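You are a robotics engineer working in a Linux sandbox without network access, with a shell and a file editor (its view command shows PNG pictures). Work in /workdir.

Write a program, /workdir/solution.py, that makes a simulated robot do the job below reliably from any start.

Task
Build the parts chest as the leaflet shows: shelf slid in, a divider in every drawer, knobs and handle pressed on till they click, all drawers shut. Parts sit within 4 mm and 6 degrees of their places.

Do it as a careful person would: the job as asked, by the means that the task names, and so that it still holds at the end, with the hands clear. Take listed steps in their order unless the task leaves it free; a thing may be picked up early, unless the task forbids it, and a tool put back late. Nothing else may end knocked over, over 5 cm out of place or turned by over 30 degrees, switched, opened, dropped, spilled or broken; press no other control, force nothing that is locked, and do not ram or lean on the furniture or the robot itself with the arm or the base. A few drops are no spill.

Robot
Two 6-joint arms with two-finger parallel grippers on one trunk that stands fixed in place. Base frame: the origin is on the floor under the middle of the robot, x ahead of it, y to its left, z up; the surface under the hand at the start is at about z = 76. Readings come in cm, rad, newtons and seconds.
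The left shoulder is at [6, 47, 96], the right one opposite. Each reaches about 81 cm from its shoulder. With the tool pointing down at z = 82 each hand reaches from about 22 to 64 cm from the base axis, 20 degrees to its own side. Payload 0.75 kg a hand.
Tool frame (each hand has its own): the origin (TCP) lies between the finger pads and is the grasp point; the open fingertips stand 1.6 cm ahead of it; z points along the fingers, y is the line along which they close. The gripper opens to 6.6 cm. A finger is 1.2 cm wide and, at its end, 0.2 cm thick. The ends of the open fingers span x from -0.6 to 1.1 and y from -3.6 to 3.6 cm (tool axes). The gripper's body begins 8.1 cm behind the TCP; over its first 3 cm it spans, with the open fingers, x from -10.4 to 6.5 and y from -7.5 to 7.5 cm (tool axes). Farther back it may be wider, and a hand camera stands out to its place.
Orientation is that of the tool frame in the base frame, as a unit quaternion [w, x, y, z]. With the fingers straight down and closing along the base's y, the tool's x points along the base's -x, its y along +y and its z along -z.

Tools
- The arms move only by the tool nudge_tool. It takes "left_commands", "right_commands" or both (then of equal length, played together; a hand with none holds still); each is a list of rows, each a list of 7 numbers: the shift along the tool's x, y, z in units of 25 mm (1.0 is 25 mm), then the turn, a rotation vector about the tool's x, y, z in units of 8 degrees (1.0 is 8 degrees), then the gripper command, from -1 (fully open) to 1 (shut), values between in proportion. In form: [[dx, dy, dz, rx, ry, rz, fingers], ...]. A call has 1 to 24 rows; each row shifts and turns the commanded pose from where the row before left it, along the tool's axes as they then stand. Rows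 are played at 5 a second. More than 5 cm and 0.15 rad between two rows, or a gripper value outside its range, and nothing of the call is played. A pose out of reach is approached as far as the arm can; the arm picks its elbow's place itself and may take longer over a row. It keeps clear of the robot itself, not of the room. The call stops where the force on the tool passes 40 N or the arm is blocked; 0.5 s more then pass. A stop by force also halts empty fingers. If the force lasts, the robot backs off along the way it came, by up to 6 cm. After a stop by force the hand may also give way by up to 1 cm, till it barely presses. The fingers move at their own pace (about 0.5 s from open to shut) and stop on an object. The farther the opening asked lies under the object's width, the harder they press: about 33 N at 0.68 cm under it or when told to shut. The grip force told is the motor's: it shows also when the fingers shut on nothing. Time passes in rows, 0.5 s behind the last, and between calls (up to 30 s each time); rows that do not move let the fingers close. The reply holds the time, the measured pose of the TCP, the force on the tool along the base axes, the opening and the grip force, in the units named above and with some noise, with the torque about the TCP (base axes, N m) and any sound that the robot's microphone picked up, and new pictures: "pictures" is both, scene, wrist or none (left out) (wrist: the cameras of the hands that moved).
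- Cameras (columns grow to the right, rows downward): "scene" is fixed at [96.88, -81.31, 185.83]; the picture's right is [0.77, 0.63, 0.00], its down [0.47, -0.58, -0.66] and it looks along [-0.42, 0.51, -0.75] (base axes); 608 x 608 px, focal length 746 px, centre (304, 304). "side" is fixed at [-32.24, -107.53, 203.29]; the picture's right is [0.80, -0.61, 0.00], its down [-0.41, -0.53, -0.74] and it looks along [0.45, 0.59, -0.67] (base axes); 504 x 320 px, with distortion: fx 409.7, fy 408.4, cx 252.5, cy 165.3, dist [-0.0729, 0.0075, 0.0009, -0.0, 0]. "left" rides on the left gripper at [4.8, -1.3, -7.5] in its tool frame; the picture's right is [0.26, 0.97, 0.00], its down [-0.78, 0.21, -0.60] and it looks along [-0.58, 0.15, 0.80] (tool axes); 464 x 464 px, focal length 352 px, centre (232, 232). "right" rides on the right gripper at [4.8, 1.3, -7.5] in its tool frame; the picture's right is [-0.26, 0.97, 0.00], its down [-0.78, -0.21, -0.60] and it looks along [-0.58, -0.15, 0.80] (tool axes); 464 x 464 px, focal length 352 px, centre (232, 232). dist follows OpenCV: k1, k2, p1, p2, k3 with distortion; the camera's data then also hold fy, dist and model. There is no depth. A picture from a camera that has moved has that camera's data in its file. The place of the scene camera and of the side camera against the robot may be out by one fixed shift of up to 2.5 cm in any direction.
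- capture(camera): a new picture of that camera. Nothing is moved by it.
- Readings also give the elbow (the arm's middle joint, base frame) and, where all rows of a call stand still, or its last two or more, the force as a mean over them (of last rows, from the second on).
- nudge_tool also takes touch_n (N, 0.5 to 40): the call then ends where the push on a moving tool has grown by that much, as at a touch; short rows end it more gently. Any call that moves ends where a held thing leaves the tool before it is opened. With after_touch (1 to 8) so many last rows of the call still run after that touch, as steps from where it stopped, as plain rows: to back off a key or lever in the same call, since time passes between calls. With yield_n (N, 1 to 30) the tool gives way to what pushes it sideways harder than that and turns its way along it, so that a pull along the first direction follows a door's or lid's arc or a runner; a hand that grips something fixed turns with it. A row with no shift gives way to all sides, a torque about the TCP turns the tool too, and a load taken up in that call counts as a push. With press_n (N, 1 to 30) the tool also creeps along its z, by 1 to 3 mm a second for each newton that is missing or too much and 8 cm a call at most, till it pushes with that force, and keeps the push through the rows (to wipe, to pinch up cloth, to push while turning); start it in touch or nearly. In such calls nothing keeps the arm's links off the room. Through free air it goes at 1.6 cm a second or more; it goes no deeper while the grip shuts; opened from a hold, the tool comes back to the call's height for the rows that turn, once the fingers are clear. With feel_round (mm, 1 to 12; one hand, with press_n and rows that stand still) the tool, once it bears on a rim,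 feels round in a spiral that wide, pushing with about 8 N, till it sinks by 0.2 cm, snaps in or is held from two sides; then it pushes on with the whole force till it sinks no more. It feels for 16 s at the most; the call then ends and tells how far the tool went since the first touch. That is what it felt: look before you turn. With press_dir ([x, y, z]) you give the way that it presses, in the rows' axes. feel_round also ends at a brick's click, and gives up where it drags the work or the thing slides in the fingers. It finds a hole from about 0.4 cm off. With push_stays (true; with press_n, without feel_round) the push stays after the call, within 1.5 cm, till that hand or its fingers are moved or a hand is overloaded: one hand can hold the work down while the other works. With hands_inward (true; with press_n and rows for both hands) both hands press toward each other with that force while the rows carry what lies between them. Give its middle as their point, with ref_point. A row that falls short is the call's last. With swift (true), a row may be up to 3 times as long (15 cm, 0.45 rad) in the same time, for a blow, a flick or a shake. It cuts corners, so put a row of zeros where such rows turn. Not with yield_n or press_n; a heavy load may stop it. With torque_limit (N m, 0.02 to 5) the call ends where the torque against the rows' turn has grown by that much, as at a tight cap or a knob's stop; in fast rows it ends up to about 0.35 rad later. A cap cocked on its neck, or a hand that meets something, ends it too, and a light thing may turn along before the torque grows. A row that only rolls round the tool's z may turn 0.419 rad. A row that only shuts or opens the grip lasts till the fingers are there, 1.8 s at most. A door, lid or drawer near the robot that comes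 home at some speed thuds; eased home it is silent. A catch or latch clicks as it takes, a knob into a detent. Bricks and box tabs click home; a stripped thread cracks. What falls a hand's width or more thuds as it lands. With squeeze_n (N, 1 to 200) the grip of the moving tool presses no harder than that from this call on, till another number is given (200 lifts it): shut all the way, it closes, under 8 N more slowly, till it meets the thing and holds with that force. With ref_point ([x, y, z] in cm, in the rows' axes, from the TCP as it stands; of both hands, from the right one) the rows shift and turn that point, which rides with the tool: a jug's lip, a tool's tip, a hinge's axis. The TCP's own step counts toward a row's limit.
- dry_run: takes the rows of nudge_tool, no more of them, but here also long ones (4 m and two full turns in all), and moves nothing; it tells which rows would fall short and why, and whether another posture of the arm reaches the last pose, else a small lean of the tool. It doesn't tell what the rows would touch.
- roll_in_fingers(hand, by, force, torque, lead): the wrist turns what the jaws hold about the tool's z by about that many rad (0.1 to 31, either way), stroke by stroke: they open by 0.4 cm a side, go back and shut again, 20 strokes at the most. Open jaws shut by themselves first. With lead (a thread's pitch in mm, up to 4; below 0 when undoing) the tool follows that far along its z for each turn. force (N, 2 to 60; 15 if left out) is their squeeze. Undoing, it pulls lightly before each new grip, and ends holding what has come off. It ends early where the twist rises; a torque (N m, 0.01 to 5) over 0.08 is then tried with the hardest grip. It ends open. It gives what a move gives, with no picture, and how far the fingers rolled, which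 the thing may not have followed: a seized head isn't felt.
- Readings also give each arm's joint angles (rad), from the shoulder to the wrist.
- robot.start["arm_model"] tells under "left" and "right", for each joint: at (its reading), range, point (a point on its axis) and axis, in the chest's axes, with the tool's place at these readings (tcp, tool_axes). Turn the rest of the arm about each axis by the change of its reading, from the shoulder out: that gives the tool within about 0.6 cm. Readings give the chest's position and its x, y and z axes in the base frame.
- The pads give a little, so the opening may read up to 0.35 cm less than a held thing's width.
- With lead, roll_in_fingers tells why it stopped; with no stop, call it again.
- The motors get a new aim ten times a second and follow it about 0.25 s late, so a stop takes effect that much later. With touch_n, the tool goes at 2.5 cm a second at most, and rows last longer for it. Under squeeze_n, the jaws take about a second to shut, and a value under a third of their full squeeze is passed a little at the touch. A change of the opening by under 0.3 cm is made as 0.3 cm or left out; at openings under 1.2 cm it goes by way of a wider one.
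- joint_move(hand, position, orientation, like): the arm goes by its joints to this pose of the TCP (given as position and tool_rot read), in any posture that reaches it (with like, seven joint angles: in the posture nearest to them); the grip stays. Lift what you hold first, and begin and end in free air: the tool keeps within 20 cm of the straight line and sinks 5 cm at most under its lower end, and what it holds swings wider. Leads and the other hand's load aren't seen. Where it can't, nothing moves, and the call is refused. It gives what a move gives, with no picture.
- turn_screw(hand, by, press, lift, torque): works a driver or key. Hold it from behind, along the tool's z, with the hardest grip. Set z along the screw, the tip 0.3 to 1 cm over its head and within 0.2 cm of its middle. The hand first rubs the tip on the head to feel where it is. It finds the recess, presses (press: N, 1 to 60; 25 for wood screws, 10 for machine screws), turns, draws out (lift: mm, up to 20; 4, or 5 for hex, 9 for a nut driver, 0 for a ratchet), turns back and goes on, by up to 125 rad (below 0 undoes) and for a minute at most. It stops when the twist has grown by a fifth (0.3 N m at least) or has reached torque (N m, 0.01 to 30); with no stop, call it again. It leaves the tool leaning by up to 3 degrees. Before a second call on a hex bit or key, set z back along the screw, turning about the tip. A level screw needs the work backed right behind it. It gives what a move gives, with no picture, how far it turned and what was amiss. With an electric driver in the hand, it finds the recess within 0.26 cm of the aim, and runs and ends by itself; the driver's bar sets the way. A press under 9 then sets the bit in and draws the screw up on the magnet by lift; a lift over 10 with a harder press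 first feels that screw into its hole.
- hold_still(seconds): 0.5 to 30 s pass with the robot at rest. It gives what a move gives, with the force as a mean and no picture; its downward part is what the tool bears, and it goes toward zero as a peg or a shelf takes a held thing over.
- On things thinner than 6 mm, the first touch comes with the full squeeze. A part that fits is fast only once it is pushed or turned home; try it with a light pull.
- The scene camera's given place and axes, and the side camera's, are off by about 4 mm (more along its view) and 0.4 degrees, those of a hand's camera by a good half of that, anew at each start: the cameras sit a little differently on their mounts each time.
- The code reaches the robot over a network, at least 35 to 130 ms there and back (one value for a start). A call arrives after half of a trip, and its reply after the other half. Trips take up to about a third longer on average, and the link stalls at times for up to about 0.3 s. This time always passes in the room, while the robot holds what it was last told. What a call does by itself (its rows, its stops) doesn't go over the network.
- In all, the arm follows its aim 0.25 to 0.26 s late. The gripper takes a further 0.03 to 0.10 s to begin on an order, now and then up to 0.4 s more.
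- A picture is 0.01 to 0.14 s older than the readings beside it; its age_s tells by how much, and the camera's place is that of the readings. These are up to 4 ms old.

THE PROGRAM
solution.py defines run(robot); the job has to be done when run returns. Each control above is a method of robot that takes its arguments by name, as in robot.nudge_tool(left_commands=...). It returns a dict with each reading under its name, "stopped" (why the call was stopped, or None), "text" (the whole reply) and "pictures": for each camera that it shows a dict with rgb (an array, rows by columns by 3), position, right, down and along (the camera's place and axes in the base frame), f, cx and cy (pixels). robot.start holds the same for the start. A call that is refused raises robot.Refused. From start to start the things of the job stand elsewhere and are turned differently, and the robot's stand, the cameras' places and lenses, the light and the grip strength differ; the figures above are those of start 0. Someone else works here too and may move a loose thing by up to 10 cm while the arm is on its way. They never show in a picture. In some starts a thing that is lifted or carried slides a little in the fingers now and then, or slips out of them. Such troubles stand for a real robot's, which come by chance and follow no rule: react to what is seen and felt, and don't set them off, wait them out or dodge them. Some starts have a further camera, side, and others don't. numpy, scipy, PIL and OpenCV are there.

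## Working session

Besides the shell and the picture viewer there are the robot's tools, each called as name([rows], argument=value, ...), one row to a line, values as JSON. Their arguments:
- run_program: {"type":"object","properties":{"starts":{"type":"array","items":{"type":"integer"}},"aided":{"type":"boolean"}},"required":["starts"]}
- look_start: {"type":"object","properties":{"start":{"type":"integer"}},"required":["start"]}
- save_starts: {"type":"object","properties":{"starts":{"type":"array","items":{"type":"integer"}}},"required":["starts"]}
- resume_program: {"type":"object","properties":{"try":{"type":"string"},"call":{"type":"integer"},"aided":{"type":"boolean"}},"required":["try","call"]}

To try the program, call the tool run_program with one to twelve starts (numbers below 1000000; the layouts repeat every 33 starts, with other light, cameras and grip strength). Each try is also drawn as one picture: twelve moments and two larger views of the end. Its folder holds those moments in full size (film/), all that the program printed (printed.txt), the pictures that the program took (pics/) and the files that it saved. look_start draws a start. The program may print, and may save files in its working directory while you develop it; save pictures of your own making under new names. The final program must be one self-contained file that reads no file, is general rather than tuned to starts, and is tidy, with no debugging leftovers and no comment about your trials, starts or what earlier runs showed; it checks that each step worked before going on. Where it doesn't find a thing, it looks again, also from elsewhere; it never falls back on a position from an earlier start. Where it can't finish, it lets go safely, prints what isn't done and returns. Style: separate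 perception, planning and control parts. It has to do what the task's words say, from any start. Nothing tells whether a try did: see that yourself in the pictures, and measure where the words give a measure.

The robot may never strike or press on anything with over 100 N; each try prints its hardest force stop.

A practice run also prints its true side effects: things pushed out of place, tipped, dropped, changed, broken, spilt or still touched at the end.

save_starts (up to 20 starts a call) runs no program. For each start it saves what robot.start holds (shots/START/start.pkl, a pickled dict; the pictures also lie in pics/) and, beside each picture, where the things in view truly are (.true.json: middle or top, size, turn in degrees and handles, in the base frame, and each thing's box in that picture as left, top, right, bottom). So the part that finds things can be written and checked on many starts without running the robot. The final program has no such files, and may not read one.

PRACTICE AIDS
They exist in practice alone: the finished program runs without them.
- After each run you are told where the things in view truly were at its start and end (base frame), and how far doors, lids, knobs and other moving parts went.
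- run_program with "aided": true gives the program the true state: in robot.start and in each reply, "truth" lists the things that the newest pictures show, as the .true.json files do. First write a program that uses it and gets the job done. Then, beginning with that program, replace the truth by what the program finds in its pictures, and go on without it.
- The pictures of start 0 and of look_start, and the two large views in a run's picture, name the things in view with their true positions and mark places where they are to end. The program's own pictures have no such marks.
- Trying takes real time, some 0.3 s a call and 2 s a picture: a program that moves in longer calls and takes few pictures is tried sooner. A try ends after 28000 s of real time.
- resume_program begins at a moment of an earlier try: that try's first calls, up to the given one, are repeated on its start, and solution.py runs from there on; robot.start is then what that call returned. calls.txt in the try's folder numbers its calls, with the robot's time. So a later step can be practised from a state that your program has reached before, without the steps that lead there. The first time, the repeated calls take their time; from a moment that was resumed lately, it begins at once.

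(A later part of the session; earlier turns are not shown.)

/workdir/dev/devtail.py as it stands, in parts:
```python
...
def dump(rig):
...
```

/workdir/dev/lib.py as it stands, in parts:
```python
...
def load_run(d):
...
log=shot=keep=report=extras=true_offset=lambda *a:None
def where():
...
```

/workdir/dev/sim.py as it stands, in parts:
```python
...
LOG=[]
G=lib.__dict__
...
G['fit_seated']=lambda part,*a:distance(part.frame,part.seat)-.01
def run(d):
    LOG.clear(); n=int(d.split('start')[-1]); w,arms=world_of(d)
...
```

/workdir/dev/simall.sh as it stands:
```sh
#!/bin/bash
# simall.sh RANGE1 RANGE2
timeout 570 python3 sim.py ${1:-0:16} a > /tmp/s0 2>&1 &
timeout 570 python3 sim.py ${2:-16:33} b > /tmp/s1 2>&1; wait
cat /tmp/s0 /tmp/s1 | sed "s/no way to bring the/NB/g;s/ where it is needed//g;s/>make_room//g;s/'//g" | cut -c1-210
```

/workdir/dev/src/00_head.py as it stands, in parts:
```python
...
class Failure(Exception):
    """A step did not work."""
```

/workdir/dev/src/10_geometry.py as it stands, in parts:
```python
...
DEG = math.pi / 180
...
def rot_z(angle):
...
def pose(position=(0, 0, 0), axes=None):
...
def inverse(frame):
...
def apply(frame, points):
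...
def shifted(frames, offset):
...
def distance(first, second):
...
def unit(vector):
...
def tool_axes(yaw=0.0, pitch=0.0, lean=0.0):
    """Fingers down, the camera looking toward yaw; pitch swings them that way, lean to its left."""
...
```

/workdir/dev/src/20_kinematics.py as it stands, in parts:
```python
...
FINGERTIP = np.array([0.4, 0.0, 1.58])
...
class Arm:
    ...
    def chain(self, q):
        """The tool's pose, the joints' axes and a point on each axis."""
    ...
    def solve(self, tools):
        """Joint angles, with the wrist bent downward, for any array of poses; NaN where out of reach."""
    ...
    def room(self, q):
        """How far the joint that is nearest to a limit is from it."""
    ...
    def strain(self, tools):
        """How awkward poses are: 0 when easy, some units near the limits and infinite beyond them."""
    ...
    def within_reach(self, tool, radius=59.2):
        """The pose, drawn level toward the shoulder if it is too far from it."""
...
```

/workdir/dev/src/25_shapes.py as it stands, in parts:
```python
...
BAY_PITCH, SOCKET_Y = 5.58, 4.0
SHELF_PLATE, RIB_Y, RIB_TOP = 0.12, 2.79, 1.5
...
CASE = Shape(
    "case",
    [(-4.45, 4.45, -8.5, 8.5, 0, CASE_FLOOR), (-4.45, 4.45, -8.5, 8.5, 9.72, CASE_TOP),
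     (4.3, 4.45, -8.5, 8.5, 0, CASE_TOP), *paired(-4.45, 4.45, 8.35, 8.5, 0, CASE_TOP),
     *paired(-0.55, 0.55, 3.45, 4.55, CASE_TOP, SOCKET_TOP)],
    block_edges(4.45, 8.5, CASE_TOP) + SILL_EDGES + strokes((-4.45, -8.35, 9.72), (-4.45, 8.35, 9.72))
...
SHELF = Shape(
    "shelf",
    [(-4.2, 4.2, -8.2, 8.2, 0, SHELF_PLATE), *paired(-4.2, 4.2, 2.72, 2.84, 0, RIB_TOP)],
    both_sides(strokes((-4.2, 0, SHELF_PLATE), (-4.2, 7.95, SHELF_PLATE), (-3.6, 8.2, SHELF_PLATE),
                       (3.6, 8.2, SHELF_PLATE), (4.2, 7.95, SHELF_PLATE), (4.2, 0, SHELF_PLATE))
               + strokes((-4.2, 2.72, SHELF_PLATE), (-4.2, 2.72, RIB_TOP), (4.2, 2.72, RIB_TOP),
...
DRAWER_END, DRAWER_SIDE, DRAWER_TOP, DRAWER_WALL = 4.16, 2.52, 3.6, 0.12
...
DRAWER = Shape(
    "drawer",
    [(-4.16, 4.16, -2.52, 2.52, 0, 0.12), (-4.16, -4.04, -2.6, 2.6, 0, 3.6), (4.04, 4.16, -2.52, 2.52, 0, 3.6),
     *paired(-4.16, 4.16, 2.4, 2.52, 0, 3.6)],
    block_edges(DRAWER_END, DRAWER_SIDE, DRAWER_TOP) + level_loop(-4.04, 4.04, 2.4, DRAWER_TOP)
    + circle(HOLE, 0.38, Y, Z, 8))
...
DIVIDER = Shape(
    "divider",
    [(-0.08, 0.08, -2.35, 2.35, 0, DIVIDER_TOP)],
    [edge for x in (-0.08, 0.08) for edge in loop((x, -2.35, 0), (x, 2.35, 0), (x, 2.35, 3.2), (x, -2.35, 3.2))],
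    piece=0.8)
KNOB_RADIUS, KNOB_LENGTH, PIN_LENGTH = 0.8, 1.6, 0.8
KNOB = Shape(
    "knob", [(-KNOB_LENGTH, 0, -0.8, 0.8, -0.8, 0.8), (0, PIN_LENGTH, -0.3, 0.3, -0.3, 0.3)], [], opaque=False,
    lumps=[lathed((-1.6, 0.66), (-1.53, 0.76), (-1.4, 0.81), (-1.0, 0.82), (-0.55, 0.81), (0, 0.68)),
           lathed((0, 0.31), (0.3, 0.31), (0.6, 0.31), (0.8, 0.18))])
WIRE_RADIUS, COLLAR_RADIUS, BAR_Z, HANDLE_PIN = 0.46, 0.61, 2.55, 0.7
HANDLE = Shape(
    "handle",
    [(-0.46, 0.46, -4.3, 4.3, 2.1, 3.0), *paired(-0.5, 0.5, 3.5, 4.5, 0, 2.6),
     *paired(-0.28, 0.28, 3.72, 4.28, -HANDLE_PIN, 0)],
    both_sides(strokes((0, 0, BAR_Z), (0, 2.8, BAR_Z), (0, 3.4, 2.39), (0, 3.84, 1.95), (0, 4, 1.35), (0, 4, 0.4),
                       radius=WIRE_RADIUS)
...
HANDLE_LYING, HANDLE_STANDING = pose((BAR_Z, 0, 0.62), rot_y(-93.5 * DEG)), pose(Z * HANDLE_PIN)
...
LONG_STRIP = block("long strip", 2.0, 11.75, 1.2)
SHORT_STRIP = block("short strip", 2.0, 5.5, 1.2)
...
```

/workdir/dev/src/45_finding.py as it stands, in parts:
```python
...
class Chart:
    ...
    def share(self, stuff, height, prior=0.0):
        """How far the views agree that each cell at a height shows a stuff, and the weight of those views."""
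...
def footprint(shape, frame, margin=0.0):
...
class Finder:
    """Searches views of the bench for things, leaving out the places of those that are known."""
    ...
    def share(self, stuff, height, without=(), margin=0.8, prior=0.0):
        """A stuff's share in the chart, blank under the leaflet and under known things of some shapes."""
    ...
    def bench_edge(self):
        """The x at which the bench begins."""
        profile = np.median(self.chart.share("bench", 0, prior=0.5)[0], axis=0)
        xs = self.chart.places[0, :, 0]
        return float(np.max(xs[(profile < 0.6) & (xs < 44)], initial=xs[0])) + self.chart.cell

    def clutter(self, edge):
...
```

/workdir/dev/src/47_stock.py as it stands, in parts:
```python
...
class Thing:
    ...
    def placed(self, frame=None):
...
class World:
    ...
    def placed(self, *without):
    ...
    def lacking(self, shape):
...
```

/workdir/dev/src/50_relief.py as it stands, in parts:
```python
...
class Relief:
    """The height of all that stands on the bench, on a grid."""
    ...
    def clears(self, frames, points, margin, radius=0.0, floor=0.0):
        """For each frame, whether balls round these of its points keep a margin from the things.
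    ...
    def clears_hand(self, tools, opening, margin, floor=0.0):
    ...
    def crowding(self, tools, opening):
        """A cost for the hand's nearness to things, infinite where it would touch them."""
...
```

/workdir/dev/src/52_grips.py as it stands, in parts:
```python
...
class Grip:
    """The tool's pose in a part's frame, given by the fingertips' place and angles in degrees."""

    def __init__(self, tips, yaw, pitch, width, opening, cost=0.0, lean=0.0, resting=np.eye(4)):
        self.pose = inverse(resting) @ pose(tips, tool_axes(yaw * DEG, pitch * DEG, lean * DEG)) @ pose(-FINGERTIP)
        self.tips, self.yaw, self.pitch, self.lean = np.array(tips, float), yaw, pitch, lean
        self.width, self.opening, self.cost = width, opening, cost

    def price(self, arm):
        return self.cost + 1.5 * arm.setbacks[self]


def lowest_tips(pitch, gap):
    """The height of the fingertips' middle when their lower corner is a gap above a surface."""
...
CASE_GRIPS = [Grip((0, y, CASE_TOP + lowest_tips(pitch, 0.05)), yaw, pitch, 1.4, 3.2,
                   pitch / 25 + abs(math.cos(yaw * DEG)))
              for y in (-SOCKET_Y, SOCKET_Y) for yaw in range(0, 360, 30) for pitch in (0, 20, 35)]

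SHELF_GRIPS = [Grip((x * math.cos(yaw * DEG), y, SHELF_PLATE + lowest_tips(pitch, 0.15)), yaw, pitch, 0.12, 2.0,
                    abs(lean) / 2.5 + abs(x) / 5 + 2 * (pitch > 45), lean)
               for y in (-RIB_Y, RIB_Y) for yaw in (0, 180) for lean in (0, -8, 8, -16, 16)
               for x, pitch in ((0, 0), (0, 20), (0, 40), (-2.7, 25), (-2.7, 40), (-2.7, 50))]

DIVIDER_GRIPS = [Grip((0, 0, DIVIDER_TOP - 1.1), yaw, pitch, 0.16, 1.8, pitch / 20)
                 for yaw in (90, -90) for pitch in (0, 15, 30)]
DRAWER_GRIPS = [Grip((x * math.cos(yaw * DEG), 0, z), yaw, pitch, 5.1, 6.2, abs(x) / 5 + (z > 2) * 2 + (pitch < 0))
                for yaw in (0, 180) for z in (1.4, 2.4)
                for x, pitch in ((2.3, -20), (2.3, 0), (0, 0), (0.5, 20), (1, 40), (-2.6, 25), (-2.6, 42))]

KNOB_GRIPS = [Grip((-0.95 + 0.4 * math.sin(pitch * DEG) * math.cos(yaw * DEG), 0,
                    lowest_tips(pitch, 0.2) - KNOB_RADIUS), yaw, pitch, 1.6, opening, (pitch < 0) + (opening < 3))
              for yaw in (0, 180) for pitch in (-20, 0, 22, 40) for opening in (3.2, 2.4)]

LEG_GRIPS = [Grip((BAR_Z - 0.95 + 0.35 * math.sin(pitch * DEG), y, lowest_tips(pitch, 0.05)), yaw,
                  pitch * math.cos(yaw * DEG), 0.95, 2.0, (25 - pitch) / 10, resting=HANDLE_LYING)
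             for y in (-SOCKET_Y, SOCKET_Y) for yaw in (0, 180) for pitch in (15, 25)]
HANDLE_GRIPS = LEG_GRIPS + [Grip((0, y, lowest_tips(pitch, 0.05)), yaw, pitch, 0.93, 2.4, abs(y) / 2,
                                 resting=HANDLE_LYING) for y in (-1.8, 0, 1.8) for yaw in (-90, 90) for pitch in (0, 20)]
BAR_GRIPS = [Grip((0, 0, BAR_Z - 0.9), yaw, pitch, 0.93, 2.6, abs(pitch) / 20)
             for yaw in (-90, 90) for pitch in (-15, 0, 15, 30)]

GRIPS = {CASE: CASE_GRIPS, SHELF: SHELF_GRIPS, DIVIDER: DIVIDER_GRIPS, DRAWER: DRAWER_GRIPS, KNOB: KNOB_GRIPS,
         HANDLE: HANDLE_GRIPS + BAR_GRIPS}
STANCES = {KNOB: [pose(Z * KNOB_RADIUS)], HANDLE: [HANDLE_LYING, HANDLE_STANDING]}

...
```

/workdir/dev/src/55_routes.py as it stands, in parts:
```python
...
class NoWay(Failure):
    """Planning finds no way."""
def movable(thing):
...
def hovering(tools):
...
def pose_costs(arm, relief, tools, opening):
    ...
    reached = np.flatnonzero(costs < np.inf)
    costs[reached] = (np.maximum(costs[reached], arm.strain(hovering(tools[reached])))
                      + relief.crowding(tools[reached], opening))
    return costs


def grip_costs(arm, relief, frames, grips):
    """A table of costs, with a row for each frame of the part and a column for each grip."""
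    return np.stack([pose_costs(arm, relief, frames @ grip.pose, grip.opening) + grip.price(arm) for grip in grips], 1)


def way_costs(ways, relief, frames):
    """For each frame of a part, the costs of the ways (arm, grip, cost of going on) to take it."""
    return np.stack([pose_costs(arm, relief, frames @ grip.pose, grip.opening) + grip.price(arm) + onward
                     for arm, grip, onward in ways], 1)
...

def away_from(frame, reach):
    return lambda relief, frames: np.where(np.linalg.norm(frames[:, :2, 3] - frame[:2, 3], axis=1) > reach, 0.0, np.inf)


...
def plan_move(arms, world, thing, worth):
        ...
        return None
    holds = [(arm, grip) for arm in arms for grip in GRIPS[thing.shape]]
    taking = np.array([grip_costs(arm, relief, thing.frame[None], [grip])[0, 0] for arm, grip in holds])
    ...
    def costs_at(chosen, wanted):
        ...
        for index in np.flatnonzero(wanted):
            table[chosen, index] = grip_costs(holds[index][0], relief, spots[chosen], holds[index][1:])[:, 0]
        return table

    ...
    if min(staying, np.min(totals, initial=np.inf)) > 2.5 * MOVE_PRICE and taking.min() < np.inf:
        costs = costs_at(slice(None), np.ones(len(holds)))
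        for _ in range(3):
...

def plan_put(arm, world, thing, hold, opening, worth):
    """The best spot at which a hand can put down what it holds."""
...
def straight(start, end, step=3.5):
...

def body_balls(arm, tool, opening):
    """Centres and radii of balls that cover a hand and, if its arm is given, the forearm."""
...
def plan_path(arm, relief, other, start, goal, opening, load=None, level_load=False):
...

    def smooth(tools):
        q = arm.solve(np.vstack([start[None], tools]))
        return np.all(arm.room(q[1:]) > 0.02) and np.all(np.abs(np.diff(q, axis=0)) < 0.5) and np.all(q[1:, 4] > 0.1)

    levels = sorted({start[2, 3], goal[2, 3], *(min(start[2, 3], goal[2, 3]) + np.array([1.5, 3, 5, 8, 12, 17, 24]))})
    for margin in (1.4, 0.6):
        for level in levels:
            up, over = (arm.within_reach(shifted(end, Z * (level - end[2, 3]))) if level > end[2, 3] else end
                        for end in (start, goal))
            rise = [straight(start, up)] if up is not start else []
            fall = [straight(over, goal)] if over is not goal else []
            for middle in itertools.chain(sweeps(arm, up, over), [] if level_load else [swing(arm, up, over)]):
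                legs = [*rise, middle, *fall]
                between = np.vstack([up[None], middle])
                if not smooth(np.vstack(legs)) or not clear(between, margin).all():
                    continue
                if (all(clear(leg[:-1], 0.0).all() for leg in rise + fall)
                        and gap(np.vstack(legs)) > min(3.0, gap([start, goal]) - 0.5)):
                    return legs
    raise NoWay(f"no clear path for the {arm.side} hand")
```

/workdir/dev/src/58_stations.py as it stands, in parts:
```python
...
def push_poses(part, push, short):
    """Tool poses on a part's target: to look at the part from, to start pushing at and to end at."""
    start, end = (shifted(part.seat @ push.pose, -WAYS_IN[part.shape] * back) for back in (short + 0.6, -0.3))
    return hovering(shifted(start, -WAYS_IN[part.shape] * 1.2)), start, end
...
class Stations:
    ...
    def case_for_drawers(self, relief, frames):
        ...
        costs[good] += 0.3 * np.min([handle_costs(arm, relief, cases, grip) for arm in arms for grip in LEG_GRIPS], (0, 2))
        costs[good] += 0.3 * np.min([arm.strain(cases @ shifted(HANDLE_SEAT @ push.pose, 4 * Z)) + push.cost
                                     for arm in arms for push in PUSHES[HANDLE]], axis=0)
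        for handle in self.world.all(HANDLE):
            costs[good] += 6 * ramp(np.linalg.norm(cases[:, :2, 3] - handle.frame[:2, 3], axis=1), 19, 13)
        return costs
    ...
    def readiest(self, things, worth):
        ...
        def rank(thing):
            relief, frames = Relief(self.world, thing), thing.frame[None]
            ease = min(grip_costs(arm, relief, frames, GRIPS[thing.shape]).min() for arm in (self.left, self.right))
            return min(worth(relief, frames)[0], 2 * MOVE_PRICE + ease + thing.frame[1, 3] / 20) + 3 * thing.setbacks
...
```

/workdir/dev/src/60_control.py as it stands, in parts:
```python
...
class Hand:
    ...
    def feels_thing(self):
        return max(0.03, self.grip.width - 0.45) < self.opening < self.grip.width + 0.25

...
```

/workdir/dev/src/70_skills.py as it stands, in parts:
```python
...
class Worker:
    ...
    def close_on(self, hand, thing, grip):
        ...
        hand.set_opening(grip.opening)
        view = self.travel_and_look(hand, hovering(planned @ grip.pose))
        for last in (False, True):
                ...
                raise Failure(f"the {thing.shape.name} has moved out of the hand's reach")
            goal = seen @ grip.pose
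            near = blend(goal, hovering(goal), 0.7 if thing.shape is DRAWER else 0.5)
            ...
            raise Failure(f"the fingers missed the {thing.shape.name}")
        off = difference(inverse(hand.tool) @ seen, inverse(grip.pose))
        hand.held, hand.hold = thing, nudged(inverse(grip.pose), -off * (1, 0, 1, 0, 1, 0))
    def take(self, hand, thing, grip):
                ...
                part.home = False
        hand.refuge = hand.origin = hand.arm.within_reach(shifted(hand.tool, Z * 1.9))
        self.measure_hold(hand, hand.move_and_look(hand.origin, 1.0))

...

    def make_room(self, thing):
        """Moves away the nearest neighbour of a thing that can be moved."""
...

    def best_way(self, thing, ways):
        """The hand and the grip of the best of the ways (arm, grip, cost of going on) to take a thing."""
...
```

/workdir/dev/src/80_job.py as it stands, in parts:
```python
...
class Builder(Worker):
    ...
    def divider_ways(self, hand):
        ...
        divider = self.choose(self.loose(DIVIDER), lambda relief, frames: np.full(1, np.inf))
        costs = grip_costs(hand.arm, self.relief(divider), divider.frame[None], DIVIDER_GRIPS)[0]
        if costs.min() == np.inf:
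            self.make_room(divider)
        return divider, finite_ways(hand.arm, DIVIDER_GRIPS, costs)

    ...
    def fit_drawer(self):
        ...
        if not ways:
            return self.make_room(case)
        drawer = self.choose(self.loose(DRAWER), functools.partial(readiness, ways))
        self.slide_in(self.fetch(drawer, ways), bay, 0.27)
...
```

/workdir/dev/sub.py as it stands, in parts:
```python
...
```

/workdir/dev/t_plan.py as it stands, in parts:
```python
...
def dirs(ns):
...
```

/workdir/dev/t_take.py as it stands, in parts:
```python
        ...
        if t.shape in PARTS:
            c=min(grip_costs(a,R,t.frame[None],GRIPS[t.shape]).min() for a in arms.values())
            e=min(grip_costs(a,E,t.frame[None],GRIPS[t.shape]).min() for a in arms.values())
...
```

View /workdir/start0/pics/000_scene.png

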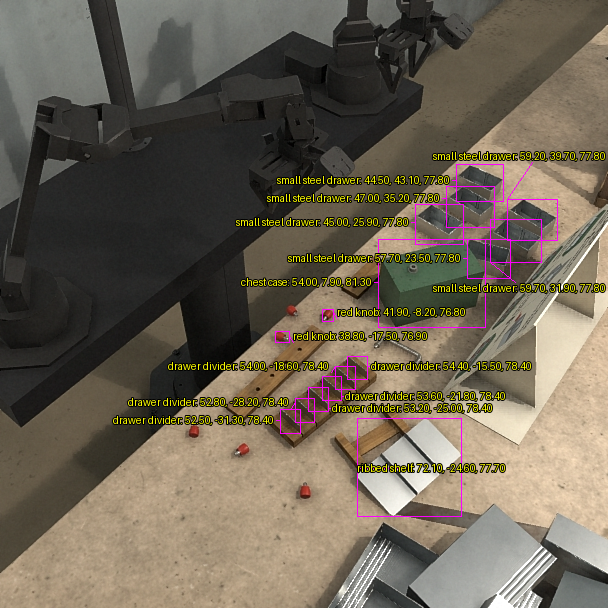

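```bash
cd /workdir/dev; cp -r src /workdir/v/src_bak_ctx7
python3 - <<'E'
from sub import sub
sub('src/52_grips.py','''    """The tool's pose in a part's frame, given by the fingertips' place and angles in degrees."""

    def __init__(self, tips, yaw, pitch, width, opening, cost=0.0, lean=0.0, resting=np.eye(4)):
        self.pose = inverse(resting) @ pose(tips, tool_axes(yaw * DEG, pitch * DEG, lean * DEG)) @ pose(-FINGERTIP)
        self.tips, self.yaw, self.pitch, self.lean = np.array(tips, float), yaw, pitch, lean
        self.width, self.opening, self.cost = width, opening, cost
''','''    """The tool's pose in a part's frame, given by the fingertips' place and angles in degrees.

    The hand may lean at the approach; the part then rights itself in the fingers.
    They close to the width, or to at most the slack more.
    """

    def __init__(self, tips, yaw, pitch, width, opening, cost=0.0, lean=0.0, slack=0.0, resting=np.eye(4)):
        self.pose, self.approach = (inverse(resting) @ pose(tips, tool_axes(yaw * DEG, pitch * DEG, angle * DEG))
                                    @ pose(-FINGERTIP) for angle in (0, lean))
        self.tips, self.yaw, self.pitch, self.lean = np.array(tips, float), yaw, pitch, lean
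        self.width, self.slack, self.opening, self.cost = width, slack, opening, cost
''')
sub('src/52_grips.py','''SHELF_GRIPS = [Grip((x * math.cos(yaw * DEG), y, SHELF_PLATE + lowest_tips(pitch, 0.15)), yaw, pitch, 0.12, 2.0,
                    abs(lean) / 2.5 + abs(x) / 5 + 2 * (pitch > 45), lean)
               for y in (-RIB_Y, RIB_Y) for yaw in (0, 180) for lean in (0, -8, 8, -16, 16)
               for x, pitch in ((0, 0), (0, 20), (0, 40), (-2.7, 25), (-2.7, 40), (-2.7, 50))]
''','''SHELF_GRIPS = [Grip((x * math.cos(yaw * DEG), y, SHELF_PLATE + lowest_tips(pitch, 0.15 + abs(lean) / 60)), yaw, pitch,
                    0.12, 2.0, abs(lean) / 2.5 + abs(x) / 5 + 2 * (pitch > 45), lean, abs(lean) / 35)
               for y in (-RIB_Y, RIB_Y) for yaw in (0, 180) for lean in (0, -8, 8, -16, 16, -24, 24, -31, 31)
               for x, pitch in ((0, 0), (0, 20), (0, 40), (-2.7, 25), (-2.7, 40), (-2.7, 50))
               if abs(lean) < 20 or pitch < 30]
''')
sub('src/52_grips.py','''KNOB_GRIPS = [Grip((-0.95 + 0.4 * math.sin(pitch * DEG) * math.cos(yaw * DEG), 0,
                    lowest_tips(pitch, 0.2) - KNOB_RADIUS), yaw, pitch, 1.6, opening, (pitch < 0) + (opening < 3))
              for yaw in (0, 180) for pitch in (-20, 0, 22, 40) for opening in (3.2, 2.4)]
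''','''WALL_GRIPS = [Grip((x, math.sin(yaw * DEG), DRAWER_TOP - 1.1), yaw, pitch, 0.12, 2.0, 7)
              for x in (-4.1, 4.1) for yaw in (-90, 90) for pitch in (0, 25, 45)]


def knob_grip(yaw, pitch, opening, cost, gap=0.2, slack=0.0):
    middle = -X * (0.95 - 0.5 * abs(math.sin(yaw * DEG)))
    ahead = 0.4 * math.sin(pitch * DEG) * rot_z(yaw * DEG)[:, 0]
    return Grip(middle + ahead + Z * (lowest_tips(pitch, gap) - KNOB_RADIUS), yaw, pitch, 1.6, opening, cost, slack=slack)


KNOB_GRIPS = [knob_grip(yaw, pitch, opening, (pitch < 0) + (opening < 3))
              for yaw in (0, 180) for pitch in (-20, 0, 22, 40) for opening in (3.2, 2.4)]
ROUGH_KNOB_GRIPS = ([knob_grip(yaw, pitch, 3.4, 3 + pitch / 20 + 2 * (yaw % 90 == 60), slack=0.9)
                     for yaw in range(0, 360, 30) if yaw % 180 for pitch in (0, 25, 40, 49)]
                    + [knob_grip(yaw, 49, 3.2, 3) for yaw in (0, 180)]
                    + [knob_grip(yaw, pitch, 1.9, 6, gap=0.5) for yaw in (0, 180) for pitch in (0, 20)])
''')
sub('src/52_grips.py','''HANDLE_GRIPS = LEG_GRIPS + [Grip((0, y, lowest_tips(pitch, 0.05)), yaw, pitch, 0.93, 2.4, abs(y) / 2,
                                 resting=HANDLE_LYING) for y in (-1.8, 0, 1.8) for yaw in (-90, 90) for pitch in (0, 20)]
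''','''LYING_GRIPS = ([Grip((0, y, lowest_tips(pitch, 0.05)), yaw, pitch, 0.93, 2.4, abs(y) / 2 + pitch / 20, resting=HANDLE_LYING)
                for y in (-1.8, 0, 1.8) for yaw in (-90, 90) for pitch in (0, 20, 40)]
               + [Grip((BAR_Z - 0.95 + 0.35 * math.sin(pitch * DEG) * math.cos(yaw * DEG), y, lowest_tips(pitch, 0.05)),
                       yaw, pitch, 0.95, 2.0, 2 + pitch / 20, slack=0.2, resting=HANDLE_LYING)
                  for y in (-SOCKET_Y, SOCKET_Y) for yaw in (0, 180) for pitch in (0, 20, 40)])
''')
sub('src/52_grips.py','''GRIPS = {CASE: CASE_GRIPS, SHELF: SHELF_GRIPS, DIVIDER: DIVIDER_GRIPS, DRAWER: DRAWER_GRIPS, KNOB: KNOB_GRIPS,
         HANDLE: HANDLE_GRIPS + BAR_GRIPS}
''','''GRIPS = {CASE: CASE_GRIPS, SHELF: SHELF_GRIPS, DIVIDER: DIVIDER_GRIPS, DRAWER: DRAWER_GRIPS,
         KNOB: KNOB_GRIPS + ROUGH_KNOB_GRIPS, HANDLE: LEG_GRIPS + LYING_GRIPS + BAR_GRIPS}
''')
open('src/52_grips.py','a').write('''

def grips_for(thing):
    """Only an empty drawer can be taken by an end wall."""
    return GRIPS[thing.shape] + WALL_GRIPS * (thing.shape is DRAWER and not thing.fitted)
''')
sub('src/55_routes.py','pose_costs(arm, relief, frames @ grip.pose, grip.opening) + grip.price(arm) for grip in grips], 1)','pose_costs(arm, relief, frames @ grip.approach, grip.opening) + grip.price(arm)\n                     for grip in grips], 1)')
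sub('src/55_routes.py','frames @ grip.pose, grip.opening) + grip.price(arm) + onward','frames @ grip.approach, grip.opening) + grip.price(arm) + onward')
sub('src/55_routes.py','for grip in GRIPS[thing.shape]]','for grip in grips_for(thing)]')
sub('src/55_routes.py','''            table[chosen, index] = grip_costs(holds[index][0], relief, spots[chosen], holds[index][1:])[:, 0]
''','''            arm, grip = holds[index]
            table[chosen, index] = pose_costs(arm, relief, spots[chosen] @ grip.pose, grip.opening) + grip.price(arm)
''')
sub('src/55_routes.py','costs = costs_at(slice(None), np.ones(len(holds)))','costs = costs_at(slice(None), (taking < np.inf) | [grip.cost < 3 for _, grip in holds])')
sub('src/55_routes.py','''def away_from(frame, reach):
    return lambda relief, frames: np.where(np.linalg.norm(frames[:, :2, 3] - frame[:2, 3], axis=1) > reach, 0.0, np.inf)
''','''def away_from(places, reach):
    def worth(relief, frames):
        gaps = np.min([np.linalg.norm(frames[:, :2, 3] - place[:2, 3], axis=1) for place in places], axis=0)
        return np.where(gaps > reach, 0.0, np.inf)
    return worth
''')
sub('src/55_routes.py','''def plan_put(''','''def plan_room(world, thing, others, plan):
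    """One of some others that hinders a plan for a thing, and the worth of the places that it might go to.

    They are thought away, the nearest first, until the plan gives a move for the thing or lets it stay.
    """
    trial = copy.copy(world)
    for other in sorted(others, key=lambda neighbour: distance(neighbour.frame, thing.frame)):
        trial.things = [kept for kept in trial.things if kept is not other]
        with contextlib.suppress(NoWay):
            move = plan(trial)
            places = [thing.frame, other.frame] + ([move[2]] if move else [])
            return other, away_from(places, 5 + np.linalg.norm(other.shape.high[:2]) + np.linalg.norm(thing.shape.high[:2]))
    raise NoWay(f"no way to bring the {thing.shape.name} where it is needed")


def plan_put(''')
sub('src/58_stations.py','GRIPS[thing.shape]','grips_for(thing)')
sub('src/58_stations.py','part.seat @ push.pose','part.seat @ push.approach')
sub('src/58_stations.py','HANDLE_SEAT @ push.pose','HANDLE_SEAT @ push.approach')
sub('src/58_stations.py','costs[good] += 6 * ramp','costs[good] += 12 * ramp')
sub('src/60_control.py','< self.grip.width + 0.25','< self.grip.width + self.grip.slack + 0.25')
sub('src/70_skills.py','hovering(planned @ grip.pose)','hovering(planned @ grip.approach)')
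sub('src/70_skills.py','goal = seen @ grip.pose','goal = seen @ grip.approach')
sub('src/70_skills.py','inverse(hand.tool) @ seen, inverse(grip.pose))','inverse(hand.tool) @ seen, inverse(grip.approach))')
sub('src/70_skills.py','''        hand.refuge = hand.origin = hand.arm.within_reach(shifted(hand.tool, Z * 1.9))
''','''        before, after = (apply(frame, thing.underside)[:, 2].min() for frame in (thing.frame, hand.tool @ hand.hold))
        hand.refuge = hand.origin = hand.arm.within_reach(shifted(hand.tool, Z * (1.9 + max(0.0, before - after))))
''')
s=open('src/70_skills.py').read()
a=s.index('    def make_room'); b=s.index('    def best_way')
s=s[:a]+'''    def make_room(self, thing, plan, *spared):
        """Moves a neighbour that hinders a plan for a thing."""
        others = [other for other in self.world.things if movable(other) and other not in (thing, *spared, *self.held)]
        other, worth = plan_room(self.world, thing, others, plan)
        log("MAKE ROOM for", thing.shape.name, other.shape.name)
        self.shift(other, worth, thing, *spared)

    def make_room_at(self, thing, worth):
        """Moves a neighbour for whose sake nothing can be done with a thing where it stands."""
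        def plan(world):
            if worth(Relief(world, thing), thing.frame[None])[0] == np.inf:
                raise NoWay(f"no room at the {thing.shape.name}")
        self.make_room(thing, plan)

    def shift(self, thing, worth, *spared):
        """Moves a thing, in as many moves as that takes, to a place where worth is low."""
        def plan(world):
            return plan_move(self.free_arms, world, thing, worth)

        for _ in range(8):
            try:
                move = plan(self.world)
            except NoWay:
                if len(spared) > 1:
                    raise
                self.make_room(thing, plan, *spared)
                continue
            if move is None:
                return
            self.carry(thing, *move)
        raise Failure(f"the {thing.shape.name} does not get where it is needed")

'''+s[b:]
open('src/70_skills.py','w').write(s)
sub('src/80_job.py','''        costs = grip_costs(hand.arm, self.relief(divider), divider.frame[None], DIVIDER_GRIPS)[0]
        if costs.min() == np.inf:
            self.make_room(divider)
''','''        costs = grip_costs(hand.arm, self.relief(divider), divider.frame[None], DIVIDER_GRIPS)[0]
        if costs.min() == np.inf:
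            self.make_room_at(divider, functools.partial(readiness, [(hand.arm, grip, 0.0) for grip in DIVIDER_GRIPS]))
''')
sub('src/80_job.py','''            return self.make_room(case)
''','''            return self.make_room_at(case, lambda relief, frames: slide_costs(
                self.left.arm, relief, frames, DRAWER, [bay], DRAWER_GRIPS).min(1))
''')
sub('src/45_finding.py','''        profile = np.median(self.chart.share("bench", 0, prior=0.5)[0], axis=0)
        xs = self.chart.places[0, :, 0]
        return float(np.max(xs[(profile < 0.6) & (xs < 44)], initial=xs[0])) + self.chart.cell
''','''        profile = np.percentile(self.chart.share("bench", 0, prior=0.5)[0], 70, axis=0)
        xs = self.chart.places[0, :, 0]
        return float(np.max(xs[(profile < 0.8) & (xs < 44)], initial=xs[0])) + self.chart.cell
''')
E
sed -i 's/GRIPS\[t.shape\]/grips_for(t)/g' t_take.py; python3 t_take.py 0:33 9
cat > t_edge.py <<'E'
from t_plan import *
for d in dirs(range(33)):
    n=int(d.split('start')[-1]); w,_=world_of(d); D,arms,V=load_run(d); f=Finder(V['tour'][:24],w)
    near=min(footprint(s,F)[:,0].min() for s,F in w.placed() if s in (LONG_STRIP,SHORT_STRIP))
    e=f.bench_edge(); print(n,round(w.edge,1),round(e,1),round(near-e,1),end=' | ',flush=True)
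E
python3 t_edge.py
```

```text
13 kno r33 rel-171 10/0
15 she r68 rel-74 13/12 up[0.11 0.08 0.99]
16 she r71 rel62 16/15 up[ 0.12 -0.06  0.99]
21 kno r71 rel-155 16/12
32 she r69 rel56 9/9 up[ 0.08 -0.05  1.  ]
0 34.6 34.2 5.4 | 1 34.9 34.9 4.6 | 2 34.9 35.2 4.5 | 3 35.2 35.2 4.6 | 4 34.6 34.6 4.6 | 5 34.6 34.9 4.3 | 6 34.9 35.2 4.4 | 7 34.2 34.6 4.7 | 8 34.6 34.6 4.8 | 9 34.6 34.9 4.7 | 10 34.2 34.2 5.0 | 11 35.2 35.2 4.5 | 12 34.9 34.9 4.5 | 13 34.6 34.6 4.7 | 14 34.6 34.6 4.9 | 15 33.9 34.2 4.6 | 16 35.2 35.2 2.6 | 17 34.9 35.2 4.5 | 18 34.6 34.9 4.6 | 19 34.6 34.2 5.3 | 20 34.6 34.6 4.4 | 21 39.1 39.1 4.5 | 22 34.6 34.6 4.6 | 23 43.6 34.6 4.9 | 24 34.9 34.9 4.7 | 25 34.9 34.9 4.7 | 26 34.6 35.2 2.0 | 27 34.9 35.2 4.4 | 28 34.2 34.2 5.2 | 29 35.6 35.6 4.3 | 30 34.6 34.6 4.8 | 31 33.5 33.5 4.8 | 32 34.6 34.9 4.7 | 
```

```bash
cd /workdir/dev; python3 - <<'E'
from t_plan import *
d=dirs([23])[0]; t=time.time(); w,_=world_of(d,True); print(w.edge,[(s.name,w.lacking(s)) for s in STOCK if w.lacking(s)],time.time()-t)
E
./simall.sh
```

```text
34.550000000000004 [] 3.3055856227874756
0 cas3 she1 dra25 div6 kno7 han2 17s 627 ok room1 
1 she1 dra24 div6 kno9 cas1 han1 13s 599 ok room0 
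2 she1 dra24 div6 kno10 cas2 han1 14s 621 ok room1 
3 cas3 she1 dra18 div6 kno9 13s 488 left 8 room0 {no clear path for the left hand fit_drawer>shift>carry>take>close_on>travel_and_look>travel>park>go>plan_path: 1, no clear path for the left hand regroup>withdr
4 cas2 she1 dra25 div6 kno9 han2 16s 623 ok room0 {no clear path for the left hand fit_divider>shift>carry>take>close_on>travel_and_look>travel>go>plan_path: 1}
5 she1 dra24 div6 kno10 cas1 han2 15s 621 ok room0 
6 cas2 she1 div6 dra23 kno9 han1 15s 603 ok room0 
7 she1 dra24 div6 kno10 cas2 17s 631 left 2 room0 {no clear path for the left hand fit_knob>put_down>put>travel_and_look>travel>go>plan_path: 1, no clear path for the left hand push_home>travel_and_look>travel>
8 cas2 she1 dra24 div6 kno11 han1 15s 627 ok room0 
9 she1 div6 dra24 cas2 kno11 han1 14s 629 ok room1 
10 cas2 she1 dra24 div6 kno10 han2 15s 627 ok room0 
11 she1 dra24 div6 kno10 cas1 han1 15s 617 ok room0 
12 she1 han2 dra25 div6 kno9 cas1 17s 614 ok room1 {no clear path for the left hand fit_divider>shift>carry>take>close_on>travel_and_look>travel>go>plan_path: 1}
13 cas2 she1 dra25 div6 kno9 han1 15s 615 ok room0 {no clear path for the left hand fit_drawer>fetch>take>close_on>travel_and_look>travel>go>plan_path: 1}
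14 she1 dra39 div6 kno7 cas2 han2 20s 745 ok room0 {no clear path for the left hand fit_drawer>fetch>take>close_on>travel_and_look>travel>go>plan_path: 2}
15 she1 dra18 div6 kno10 cas1 14s 479 left 8 room0 {no clear path for the left hand fit_drawer>shift>carry>take>close_on>travel_and_look>travel>go>plan_path: 1, no clear path for the left hand regroup>withdraw>
16 cas3 she2 dra24 div6 kno9 han1 18s 633 ok room1 
17 cas2 she1 dra24 div6 kno8 han1 14s 602 ok room0 {no knob is found fit_knob>loose: 1}
18 cas1 she1 dra12 div5 7s 234 left 15 room0 {no clear path for the left hand fit_divider>shift>carry>take>close_on>travel_and_look>travel>go>plan_path: 1, no clear path for the left hand fit_divider>shift>carr
19 cas3 she1 dra26 div6 kno9 han1 16s 652 ok room1 {no clear path for the left hand fit_knob>travel_and_look>travel>go>plan_path: 1}
20 cas4 she1 dra25 div6 kno9 han1 15s 637 ok room1 {no clear path for the left hand fit_divider>shift>carry>take>close_on>travel_and_look>travel>go>plan_path: 1}
21 cas3 she1 dra29 div6 kno10 han1 17s 675 ok room2 
22 cas3 she1 dra26 div6 kno8 han2 16s 643 ok room2 
23 cas2 she1 dra25 div6 kno8 han1 15s 615 ok room0 
24 cas2 she1 div6 dra25 kno8 han2 14s 620 ok room2 {no clear path for the left hand fit_knob>put_down>put>travel_and_look>travel>go>plan_path: 1}
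25 cas2 she1 kno9 dra24 div6 han1 15s 610 ok room1 
26 she1 div6 dra24 kno10 cas1 han2 14s 618 ok room0 
27 she1 dra24 div6 kno9 cas1 han1 16s 600 ok room0 
28 she1 han2 dra24 div6 kno8 cas1 16s 606 ok room1 
29 cas3 she1 dra25 div6 kno11 han1 19s 660 ok room1 
30 cas4 she1 dra24 div6 kno9 han1 18s 631 ok room1 
31 cas3 she1 dra28 div6 kno10 han1 27s 675 ok room3 
32 cas1 she1 dra24 div6 kno12 15s 507 left 9 room0 {no clear path for the left hand fit_knob>take>close_on>travel_and_look>travel>go>plan_path: 7}
```

```bash
cd /workdir/dev; python3 - <<'E'
from sub import sub
sub('sim.py','def run(d):','''_pp=plan_path
def pp(arm,relief,other,start,goal,opening,load=None,level_load=False):
    try: return _pp(arm,relief,other,start,goal,opening,load,level_load)
    except NoWay:
        def info(T):
            c=[m for m in (1.4,.6,0,-.5) if relief.clears_hand(T[None],opening,max(m,0),m)[0] and (load is None or relief.clears(T[None],load,max(m,0),floor=min(m,.8))[0])]
            return f'p{T[:3,3].round(0)} z{T[:3,2].round(1)} q{arm.solve(T).round(1)} clear{c[:1]} gap{gap_between(body_balls(arm,T,opening),other):.0f}'
        LOG.append(f'NOPATH {arm.side} load{load is not None} o{opening:.1f}\\nNOPATH  '+info(start)+'\\nNOPATH  '+info(goal))
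        pickle.dump((arm,relief,other,start,goal,opening,load,level_load),open(f'/workdir/v/np{CUR[0]}_{sum(l.startswith("NOPATH") for l in LOG)}.pkl','wb')) if 0 else None
        raise
G['plan_path']=pp; CUR=[0]
def run(d):''')
E
./simall.sh 3,4,7,12,13,14 15,18,19,20,24,32 >/dev/null; for n in 3 4 7 12 13 14 15 18 19 20 24 32; do echo $n; grep NOPATH ../v/sim$n.txt | head -6 | cut -c8- | sed 's/  */ /g' | awk '!s[$0]++'; done
```

```text
3
left loadFalse o6.2
 p[55. 40. 82.] z[-0.3 -0.6 -0.7] q[ 0.1 1. 1. -0.6 1.6 2.3] clear[0] gap73
 p[ 30. 38. 104.] z[ 0. 0. -1.] q[-0.4 -0.3 2. 0. 1.5 -0.1] clear[1.4] gap60
4
left loadFalse o6.2
 p[52. 63. 82.] z[ 0.2 -0.4 -0.9] q[ 0.5 0.6 1.5 -0.5 1.1 1.8] clear[0.6] gap84
 p[61. 43. 82.] z[ 0.4 0.2 -0.9] q[-0.2 0.6 1.5 0.4 0.7 -0.8] clear[0.6] gap68
7
left loadTrue o5.1
 p[43. 3. 83.] z[ 0.1 -0.7 -0.7] q[-0.7 0.7 1.6 -1.2 0.6 1.2] clear[1.4] gap40
 p[55. 35. 80.] z[-0. -0.7 -0.7] q[ 0. 0.8 1.4 -0.8 1.1 2.1] clear[0] gap69
left loadFalse o6.6
 p[64. 27. 91.] z[ 0.3 -0.5 -0.8] q[-0.2 0.7 1.1 -0.6 1. 1.1] clear[0] gap60
 p[57. 19. 86.] z[ 0.6 0. -0.8] q[-0.6 0.6 1.5 0.6 0.6 -1.1] clear[1.4] gap48
12
left loadFalse o6.2
 p[50. 52. 82.] z[-0.2 0.3 -0.9] q[-0. 0.6 1.5 0.3 1.2 -2.3] clear[0.6] gap72
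 p[64. 32. 82.] z[ 0.4 0.1 -0.9] q[-0.3 0.8 1.3 0.3 0.8 -0.7] clear[0.6] gap61
13
left loadFalse o6.6
 p[36. 4. 88.] z[ 0.6 -0.2 -0.8] q[-1.1 0.5 1.7 0.8 0.7 -1.4] clear[1.4] gap32
 p[53. 41. 82.] z[-0.2 0.4 -0.9] q[-0.3 0.8 1.2 0.3 1.5 -2.4] clear[0] gap64
14
left loadFalse o6.6
 p[51. 31. 84.] z[ 0.4 0.4 -0.8] q[-0.6 0.5 1.7 0.8 0.9 -1.9] clear[1.4] gap51
 p[51. 57. 82.] z[-0.2 0.4 -0.9] q[ 0.1 0.7 1.4 0.4 1.3 -2.2] clear[0] gap74
 p[59. 23. 88.] z[ 0.4 0.4 -0.8] q[-0.6 0.8 1. 0.7 1.3 -1.6] clear[1.4] gap45
15
left loadFalse o6.2
 p[53. 47. 82.] z[-0. -0.7 -0.7] q[ 0.3 0.7 1.5 -0.7 1.3 2.2] clear[0] gap78
 p[55. 3. 91.] z[ 0.4 -0.4 -0.8] q[-0.7 0.8 1. -0.1 0.8 0.2] clear[1.4] gap35
left loadFalse o3.2
 p[ 30. 38. 104.] z[ 0. 0. -1.] q[-0.4 -0.3 2. 0. 1.5 -0.1] clear[1.4] gap60
18
left loadFalse o6.2
 p[58. 31. 82.] z[ 0.2 -0.4 -0.9] q[-0.2 0.6 1.5 -0.5 0.8 1.2] clear[0.6] gap62
 p[70. 43. 82.] z[ 0.6 -0.3 -0.8] q[ 0. 0.8 1.2 -0.6 0.5 0.9] clear[0] gap73
left loadTrue o5.1
 p[68. 43. 81.] z[ 0.4 -0.2 -0.9] q[-0. 0.9 1.1 -0.2 0.8 0.5] clear[0] gap72
 p[49. 3. 81.] z[ 0.4 -0.2 -0.9] q[-0.8 0.8 1.2 0.2 0.7 -0.4] clear[1.4] gap37
19
left loadTrue o5.1
 p[40. -6. 81.] z[ 0.7 -0. -0.7] q[-1.2 1. 0.9 0.8 1.1 -1.5] clear[1.4] gap4
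 p[44. 3. 83.] z[ 0.1 -0.7 -0.7] q[-0.7 0.7 1.6 -1.2 0.6 1.2] clear[1.4] gap18
20
left loadFalse o6.2
 p[50. 56. 82.] z[-0.2 0.3 -0.9] q[ 0.1 0.6 1.5 0.3 1.2 -2.2] clear[0.6] gap74
 p[69. 21. 82.] z[ 0.6 -0.3 -0.8] q[-0.4 1. 1. -0.1 0.5 0.1] clear[0] gap58
24
left loadTrue o5.1
 p[46. 11. 83.] z[-0.2 -0.6 -0.7] q[-0.5 0.7 1.5 -0.9 1. 1.9] clear[1.4] gap44
 p[54. 35. 80.] z[-0. -0.7 -0.7] q[ 0. 0.7 1.5 -0.8 1.1 2.1] clear[0] gap69
32
left loadFalse o6.2
 p[ 30. 38. 104.] z[-0. 0. -1.] q[-0.4 -0.3 2. -0. 1.5 -0.1] clear[1.4] gap50
 p[56. 45. 82.] z[-0. -0.7 -0.7] q[ 0.2 0.8 1.4 -0.7 1.3 2.1] clear[] gap59
 p[ 30. 38. 104.] z[-0. 0. -1.] q[-0.4 -0.3 2. -0. 1.5 -0.1] clear[1.4] gap47
 p[56. 45. 82.] z[-0. -0.7 -0.7] q[ 0.2 0.8 1.4 -0.7 1.3 2.1] clear[] gap57
```

```bash
cd /workdir/dev; python3 - <<'E'
from sub import sub
sub('src/55_routes.py','''    costs[reached] = (np.maximum(costs[reached], arm.strain(hovering(tools[reached])))
                      + relief.crowding(tools[reached], opening))
    return costs
''','''    above = hovering(tools[reached])
    costs[reached] = np.maximum(costs[reached], arm.strain(above)) + relief.crowding(tools[reached], opening)
    costs[reached[~relief.clears_hand(above, opening, 0.4)]] = np.inf
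    return costs
''')
s=open('src/55_routes.py').read()
a=s.index('    def smooth(tools):')
s=s[:a]+'''    def smooth(tools):
        q = arm.solve(tools)
        return np.all(arm.room(q[1:]) > 0.02) and np.all(np.abs(np.diff(q, axis=0)) < 0.5) and np.all(q[1:, 4] > 0.1)

    def stops(end, margin):
        """The end and the poses above it or nearer the shoulder, that are in free air and in a clear line with it."""
        inward = unit((arm.shoulder - end[:3, 3]) * (1, 1, 0))
        poses = [arm.within_reach(shifted(end, Z * rise + inward * back))
                 for rise in (1.5, 3, 5, 8, 12, 17, 24) for back in (0, 5, 13)]
        lines = [straight(end, stop, 1.0) for stop, free in zip(poses, clear(np.array(poses), margin)) if free]
        return ([end] * bool(clear(end[None], margin)[0])
                + [line[-1] for line in lines if smooth(line) and clear(line[1:], 0.0).all()])

    def length(pair):
        corners = (start, *pair, goal)
        return sum(1.5 * math.sqrt(gone) + gone for gone in map(distance, corners, corners[1:]))

    least_gap = min(3.0, gap([start, goal]) - 0.5)
    for margin in (1.4, 0.6):
        for up, over in sorted(itertools.product(stops(start, margin), stops(goal, margin)), key=length):
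            for middle in itertools.chain(sweeps(arm, up, over), [] if level_load else [swing(arm, up, over)]):
                if clear(halved(up, middle), margin).all() and smooth(np.vstack([up[None], middle])):
                    legs = [straight(start, up)] * (up is not start) + [middle] + [straight(over, goal)] * (over is not goal)
                    if gap(np.vstack(legs)) > least_gap:
                        return legs
    raise NoWay(f"no clear path for the {arm.side} hand")
'''
s=s.replace('''def body_balls(''','''def halved(start, tools):
    """The poses of a way from a start together with those halfway between them."""
    return np.vstack([tools, (np.vstack([start[None], tools[:-1]]) + tools) / 2])


def body_balls(''')
open('src/55_routes.py','w').write(s)
E
./simall.sh
```

```text
0 cas3 she1 dra25 div6 kno7 han2 28s 627 ok room1 
1 she1 dra24 div6 kno9 cas1 han1 23s 599 ok room0 
2 she1 dra24 div6 kno10 cas2 han1 29s 621 ok room1 
3 cas3 she1 dra24 div6 kno9 han1 28s 618 ok room0 
4 cas2 she1 dra24 div6 kno9 han2 29s 617 ok room0 
5 she1 dra24 div6 kno10 cas1 han2 27s 621 ok room0 
6 cas2 she1 div6 dra23 kno9 han1 27s 603 ok room0 
7 she1 dra24 div6 kno10 cas1 han1 25s 616 ok room0 
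8 cas2 she1 dra24 div6 kno11 han1 26s 627 ok room0 
9 she1 div6 dra24 cas2 kno11 han1 24s 629 ok room1 
10 cas2 she1 dra24 div6 kno10 han2 26s 627 ok room0 
11 she1 dra24 div6 kno10 cas1 han1 24s 617 ok room0 
12 she1 han2 dra24 div6 kno9 cas1 28s 608 ok room1 
13 cas2 she1 dra24 div6 kno9 han1 24s 609 ok room0 
14 she1 dra36 div6 kno7 han3 cas1 32s 725 ok room1 
15 she1 dra24 div6 kno10 cas1 han2 23s 619 ok room0 
16 cas3 she2 dra24 div6 kno9 han1 29s 633 ok room1 
17 cas2 she1 dra24 div6 kno8 han1 24s 602 ok room0 {no knob is found fit_knob>loose: 1}
18 cas2 she1 dra24 div6 kno10 han2 30s 628 ok room0 
19 cas3 she1 dra25 div6 kno8 han1 32s 625 ok room1 
20 cas4 she1 dra24 div6 kno9 han1 30s 631 ok room1 
21 cas3 she1 dra29 div6 kno10 han1 33s 675 ok room2 
22 cas3 she1 dra26 div6 kno8 han2 28s 643 ok room2 
23 cas2 she1 dra25 div6 kno8 han1 25s 615 ok room0 
24 cas2 she1 div6 dra23 kno9 han2 24s 606 ok room1 
25 cas2 she1 kno9 dra24 div6 han1 26s 610 ok room1 
26 she1 div6 dra24 kno10 cas1 han2 24s 618 ok room0 
27 she1 dra24 div6 kno9 cas1 han1 26s 600 ok room0 
28 she1 han2 dra24 div6 kno8 cas1 28s 606 ok room1 
29 cas3 she1 dra25 div6 kno11 han1 30s 660 ok room1 
30 cas4 she1 dra24 div6 kno9 han1 28s 631 ok room1 
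31 cas3 she1 dra28 div6 kno10 han1 40s 675 ok room3 
32 cas2 she1 dra24 div6 kno6 han1 23s 584 ok room0 
```

```bash
cd /workdir/dev; df -h /workdir | tail -1; du -sh ../runs; ls ../runs/018_start4 ../runs/018_start4/pics | head -20; du -sh ../runs/018_start4/*; cat fv.py dv.py t_calls.py
```

```text
/dev/vda        252G  3.7G   78G   5% /
2.1G	../runs
../runs/018_start4:
calls.txt
dump.pkl
film
film.png
log.txt
pics
printed.txt
solution.py

../runs/018_start4/pics:
000_left.json
000_left.png
000_right.json
000_right.png
000_scene.json
000_scene.png
000_side.json
000_side.png
003_left.json
8.0K	../runs/018_start4/calls.txt
51M	../runs/018_start4/dump.pkl
2.6M	../runs/018_start4/film
1.2M	../runs/018_start4/film.png
16K	../runs/018_start4/log.txt
30M	../runs/018_start4/pics
4.0K	../runs/018_start4/printed.txt
112K	../runs/018_start4/solution.py
from lib import *
# fv.py run cols size sel...   sel: index expr | tag | shape | tag@call
D,arms,V=load_run(glob.glob('/workdir/runs/'+sys.argv[1]+'*')[0])
F=D['fits']; sel=sys.argv[4:]
idx=[]
for a in sel:
    if '@' in a:
        t,c=a.split('@'); c=list(eval('np.r_['+c+']')); idx+=[i for i,f in enumerate(F) if (not t or f[0] in t.split(',')) and V[f[0]][f[1]].call in c]
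    elif a[0].isalpha(): idx+=[i for i,f in enumerate(F) if f[0]==a or any(n==a for n,_ in f[2])]
    else: idx+=list(eval('np.r_['+a+']'))
ims=[];lab=[]
for i in (idx if sel else range(len(F))):
    if i>=len(F): continue
    tag,k,pl=F[i]; v=V[tag][k]; pl=[(SHAPES[n],f) for n,f in pl]
    ims.append(flip(draw(v,pl,float(sys.argv[3])/464,gamma=.65,others=[p for p in pl if p[0].opaque]))); lab.append(f'{i}{tag} c{v.call}')
cv2.imwrite('/workdir/v/a.png',mont(ims,int(sys.argv[2]),lab))
from lib import *
# dv.py run calls point half : docking crops (own, watcher) about a point of the target
D,arms,V=load_run(glob.glob('/workdir/runs/'+sys.argv[1]+'*')[0]); C=list(eval('np.r_['+sys.argv[2]+']')); ims=[];lab=[]
for tag,k,pl in D['fits']:
    if tag in 'ow' and V[tag][k].call in C:
        v=V[tag][k]; pl=[(SHAPES[n],f) for n,f in pl]; p=apply(pl[0][1],eval(sys.argv[3]))
        if len(sys.argv)>5: p=apply(pl[0][1],eval(sys.argv[5])) if tag=='o' else p
        ims.append(crop(v,p,float(sys.argv[4]),250,pl,.7,[q for q in pl if q[0].opaque])); lab.append(f'{tag}{v.call}')
cv2.imwrite('/workdir/v/a.png',mont(ims,5 if len(ims)>8 else 4,lab))
from lib import *
D=pickle.load(open(glob.glob('/workdir/runs/'+sys.argv[1]+'*')[0]+'/dump.pkl','rb'))
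for i in eval('np.r_['+sys.argv[2]+']'):
    if i>len(D['calls']): break
    n,kw,r=D['calls'][i-1]
    for s in SIDES:
        if s+'_commands' in kw: print(i,s[0],len(kw[s+'_commands']),r['clock'],r[s+'_position'],r[s+'_opening'],r[s+'_gripper_force'],r[s+'_wrist_force'],r['stopped'] or '',[l[:60] for l in r['text'].splitlines() if 'heard' in l] or '')
```

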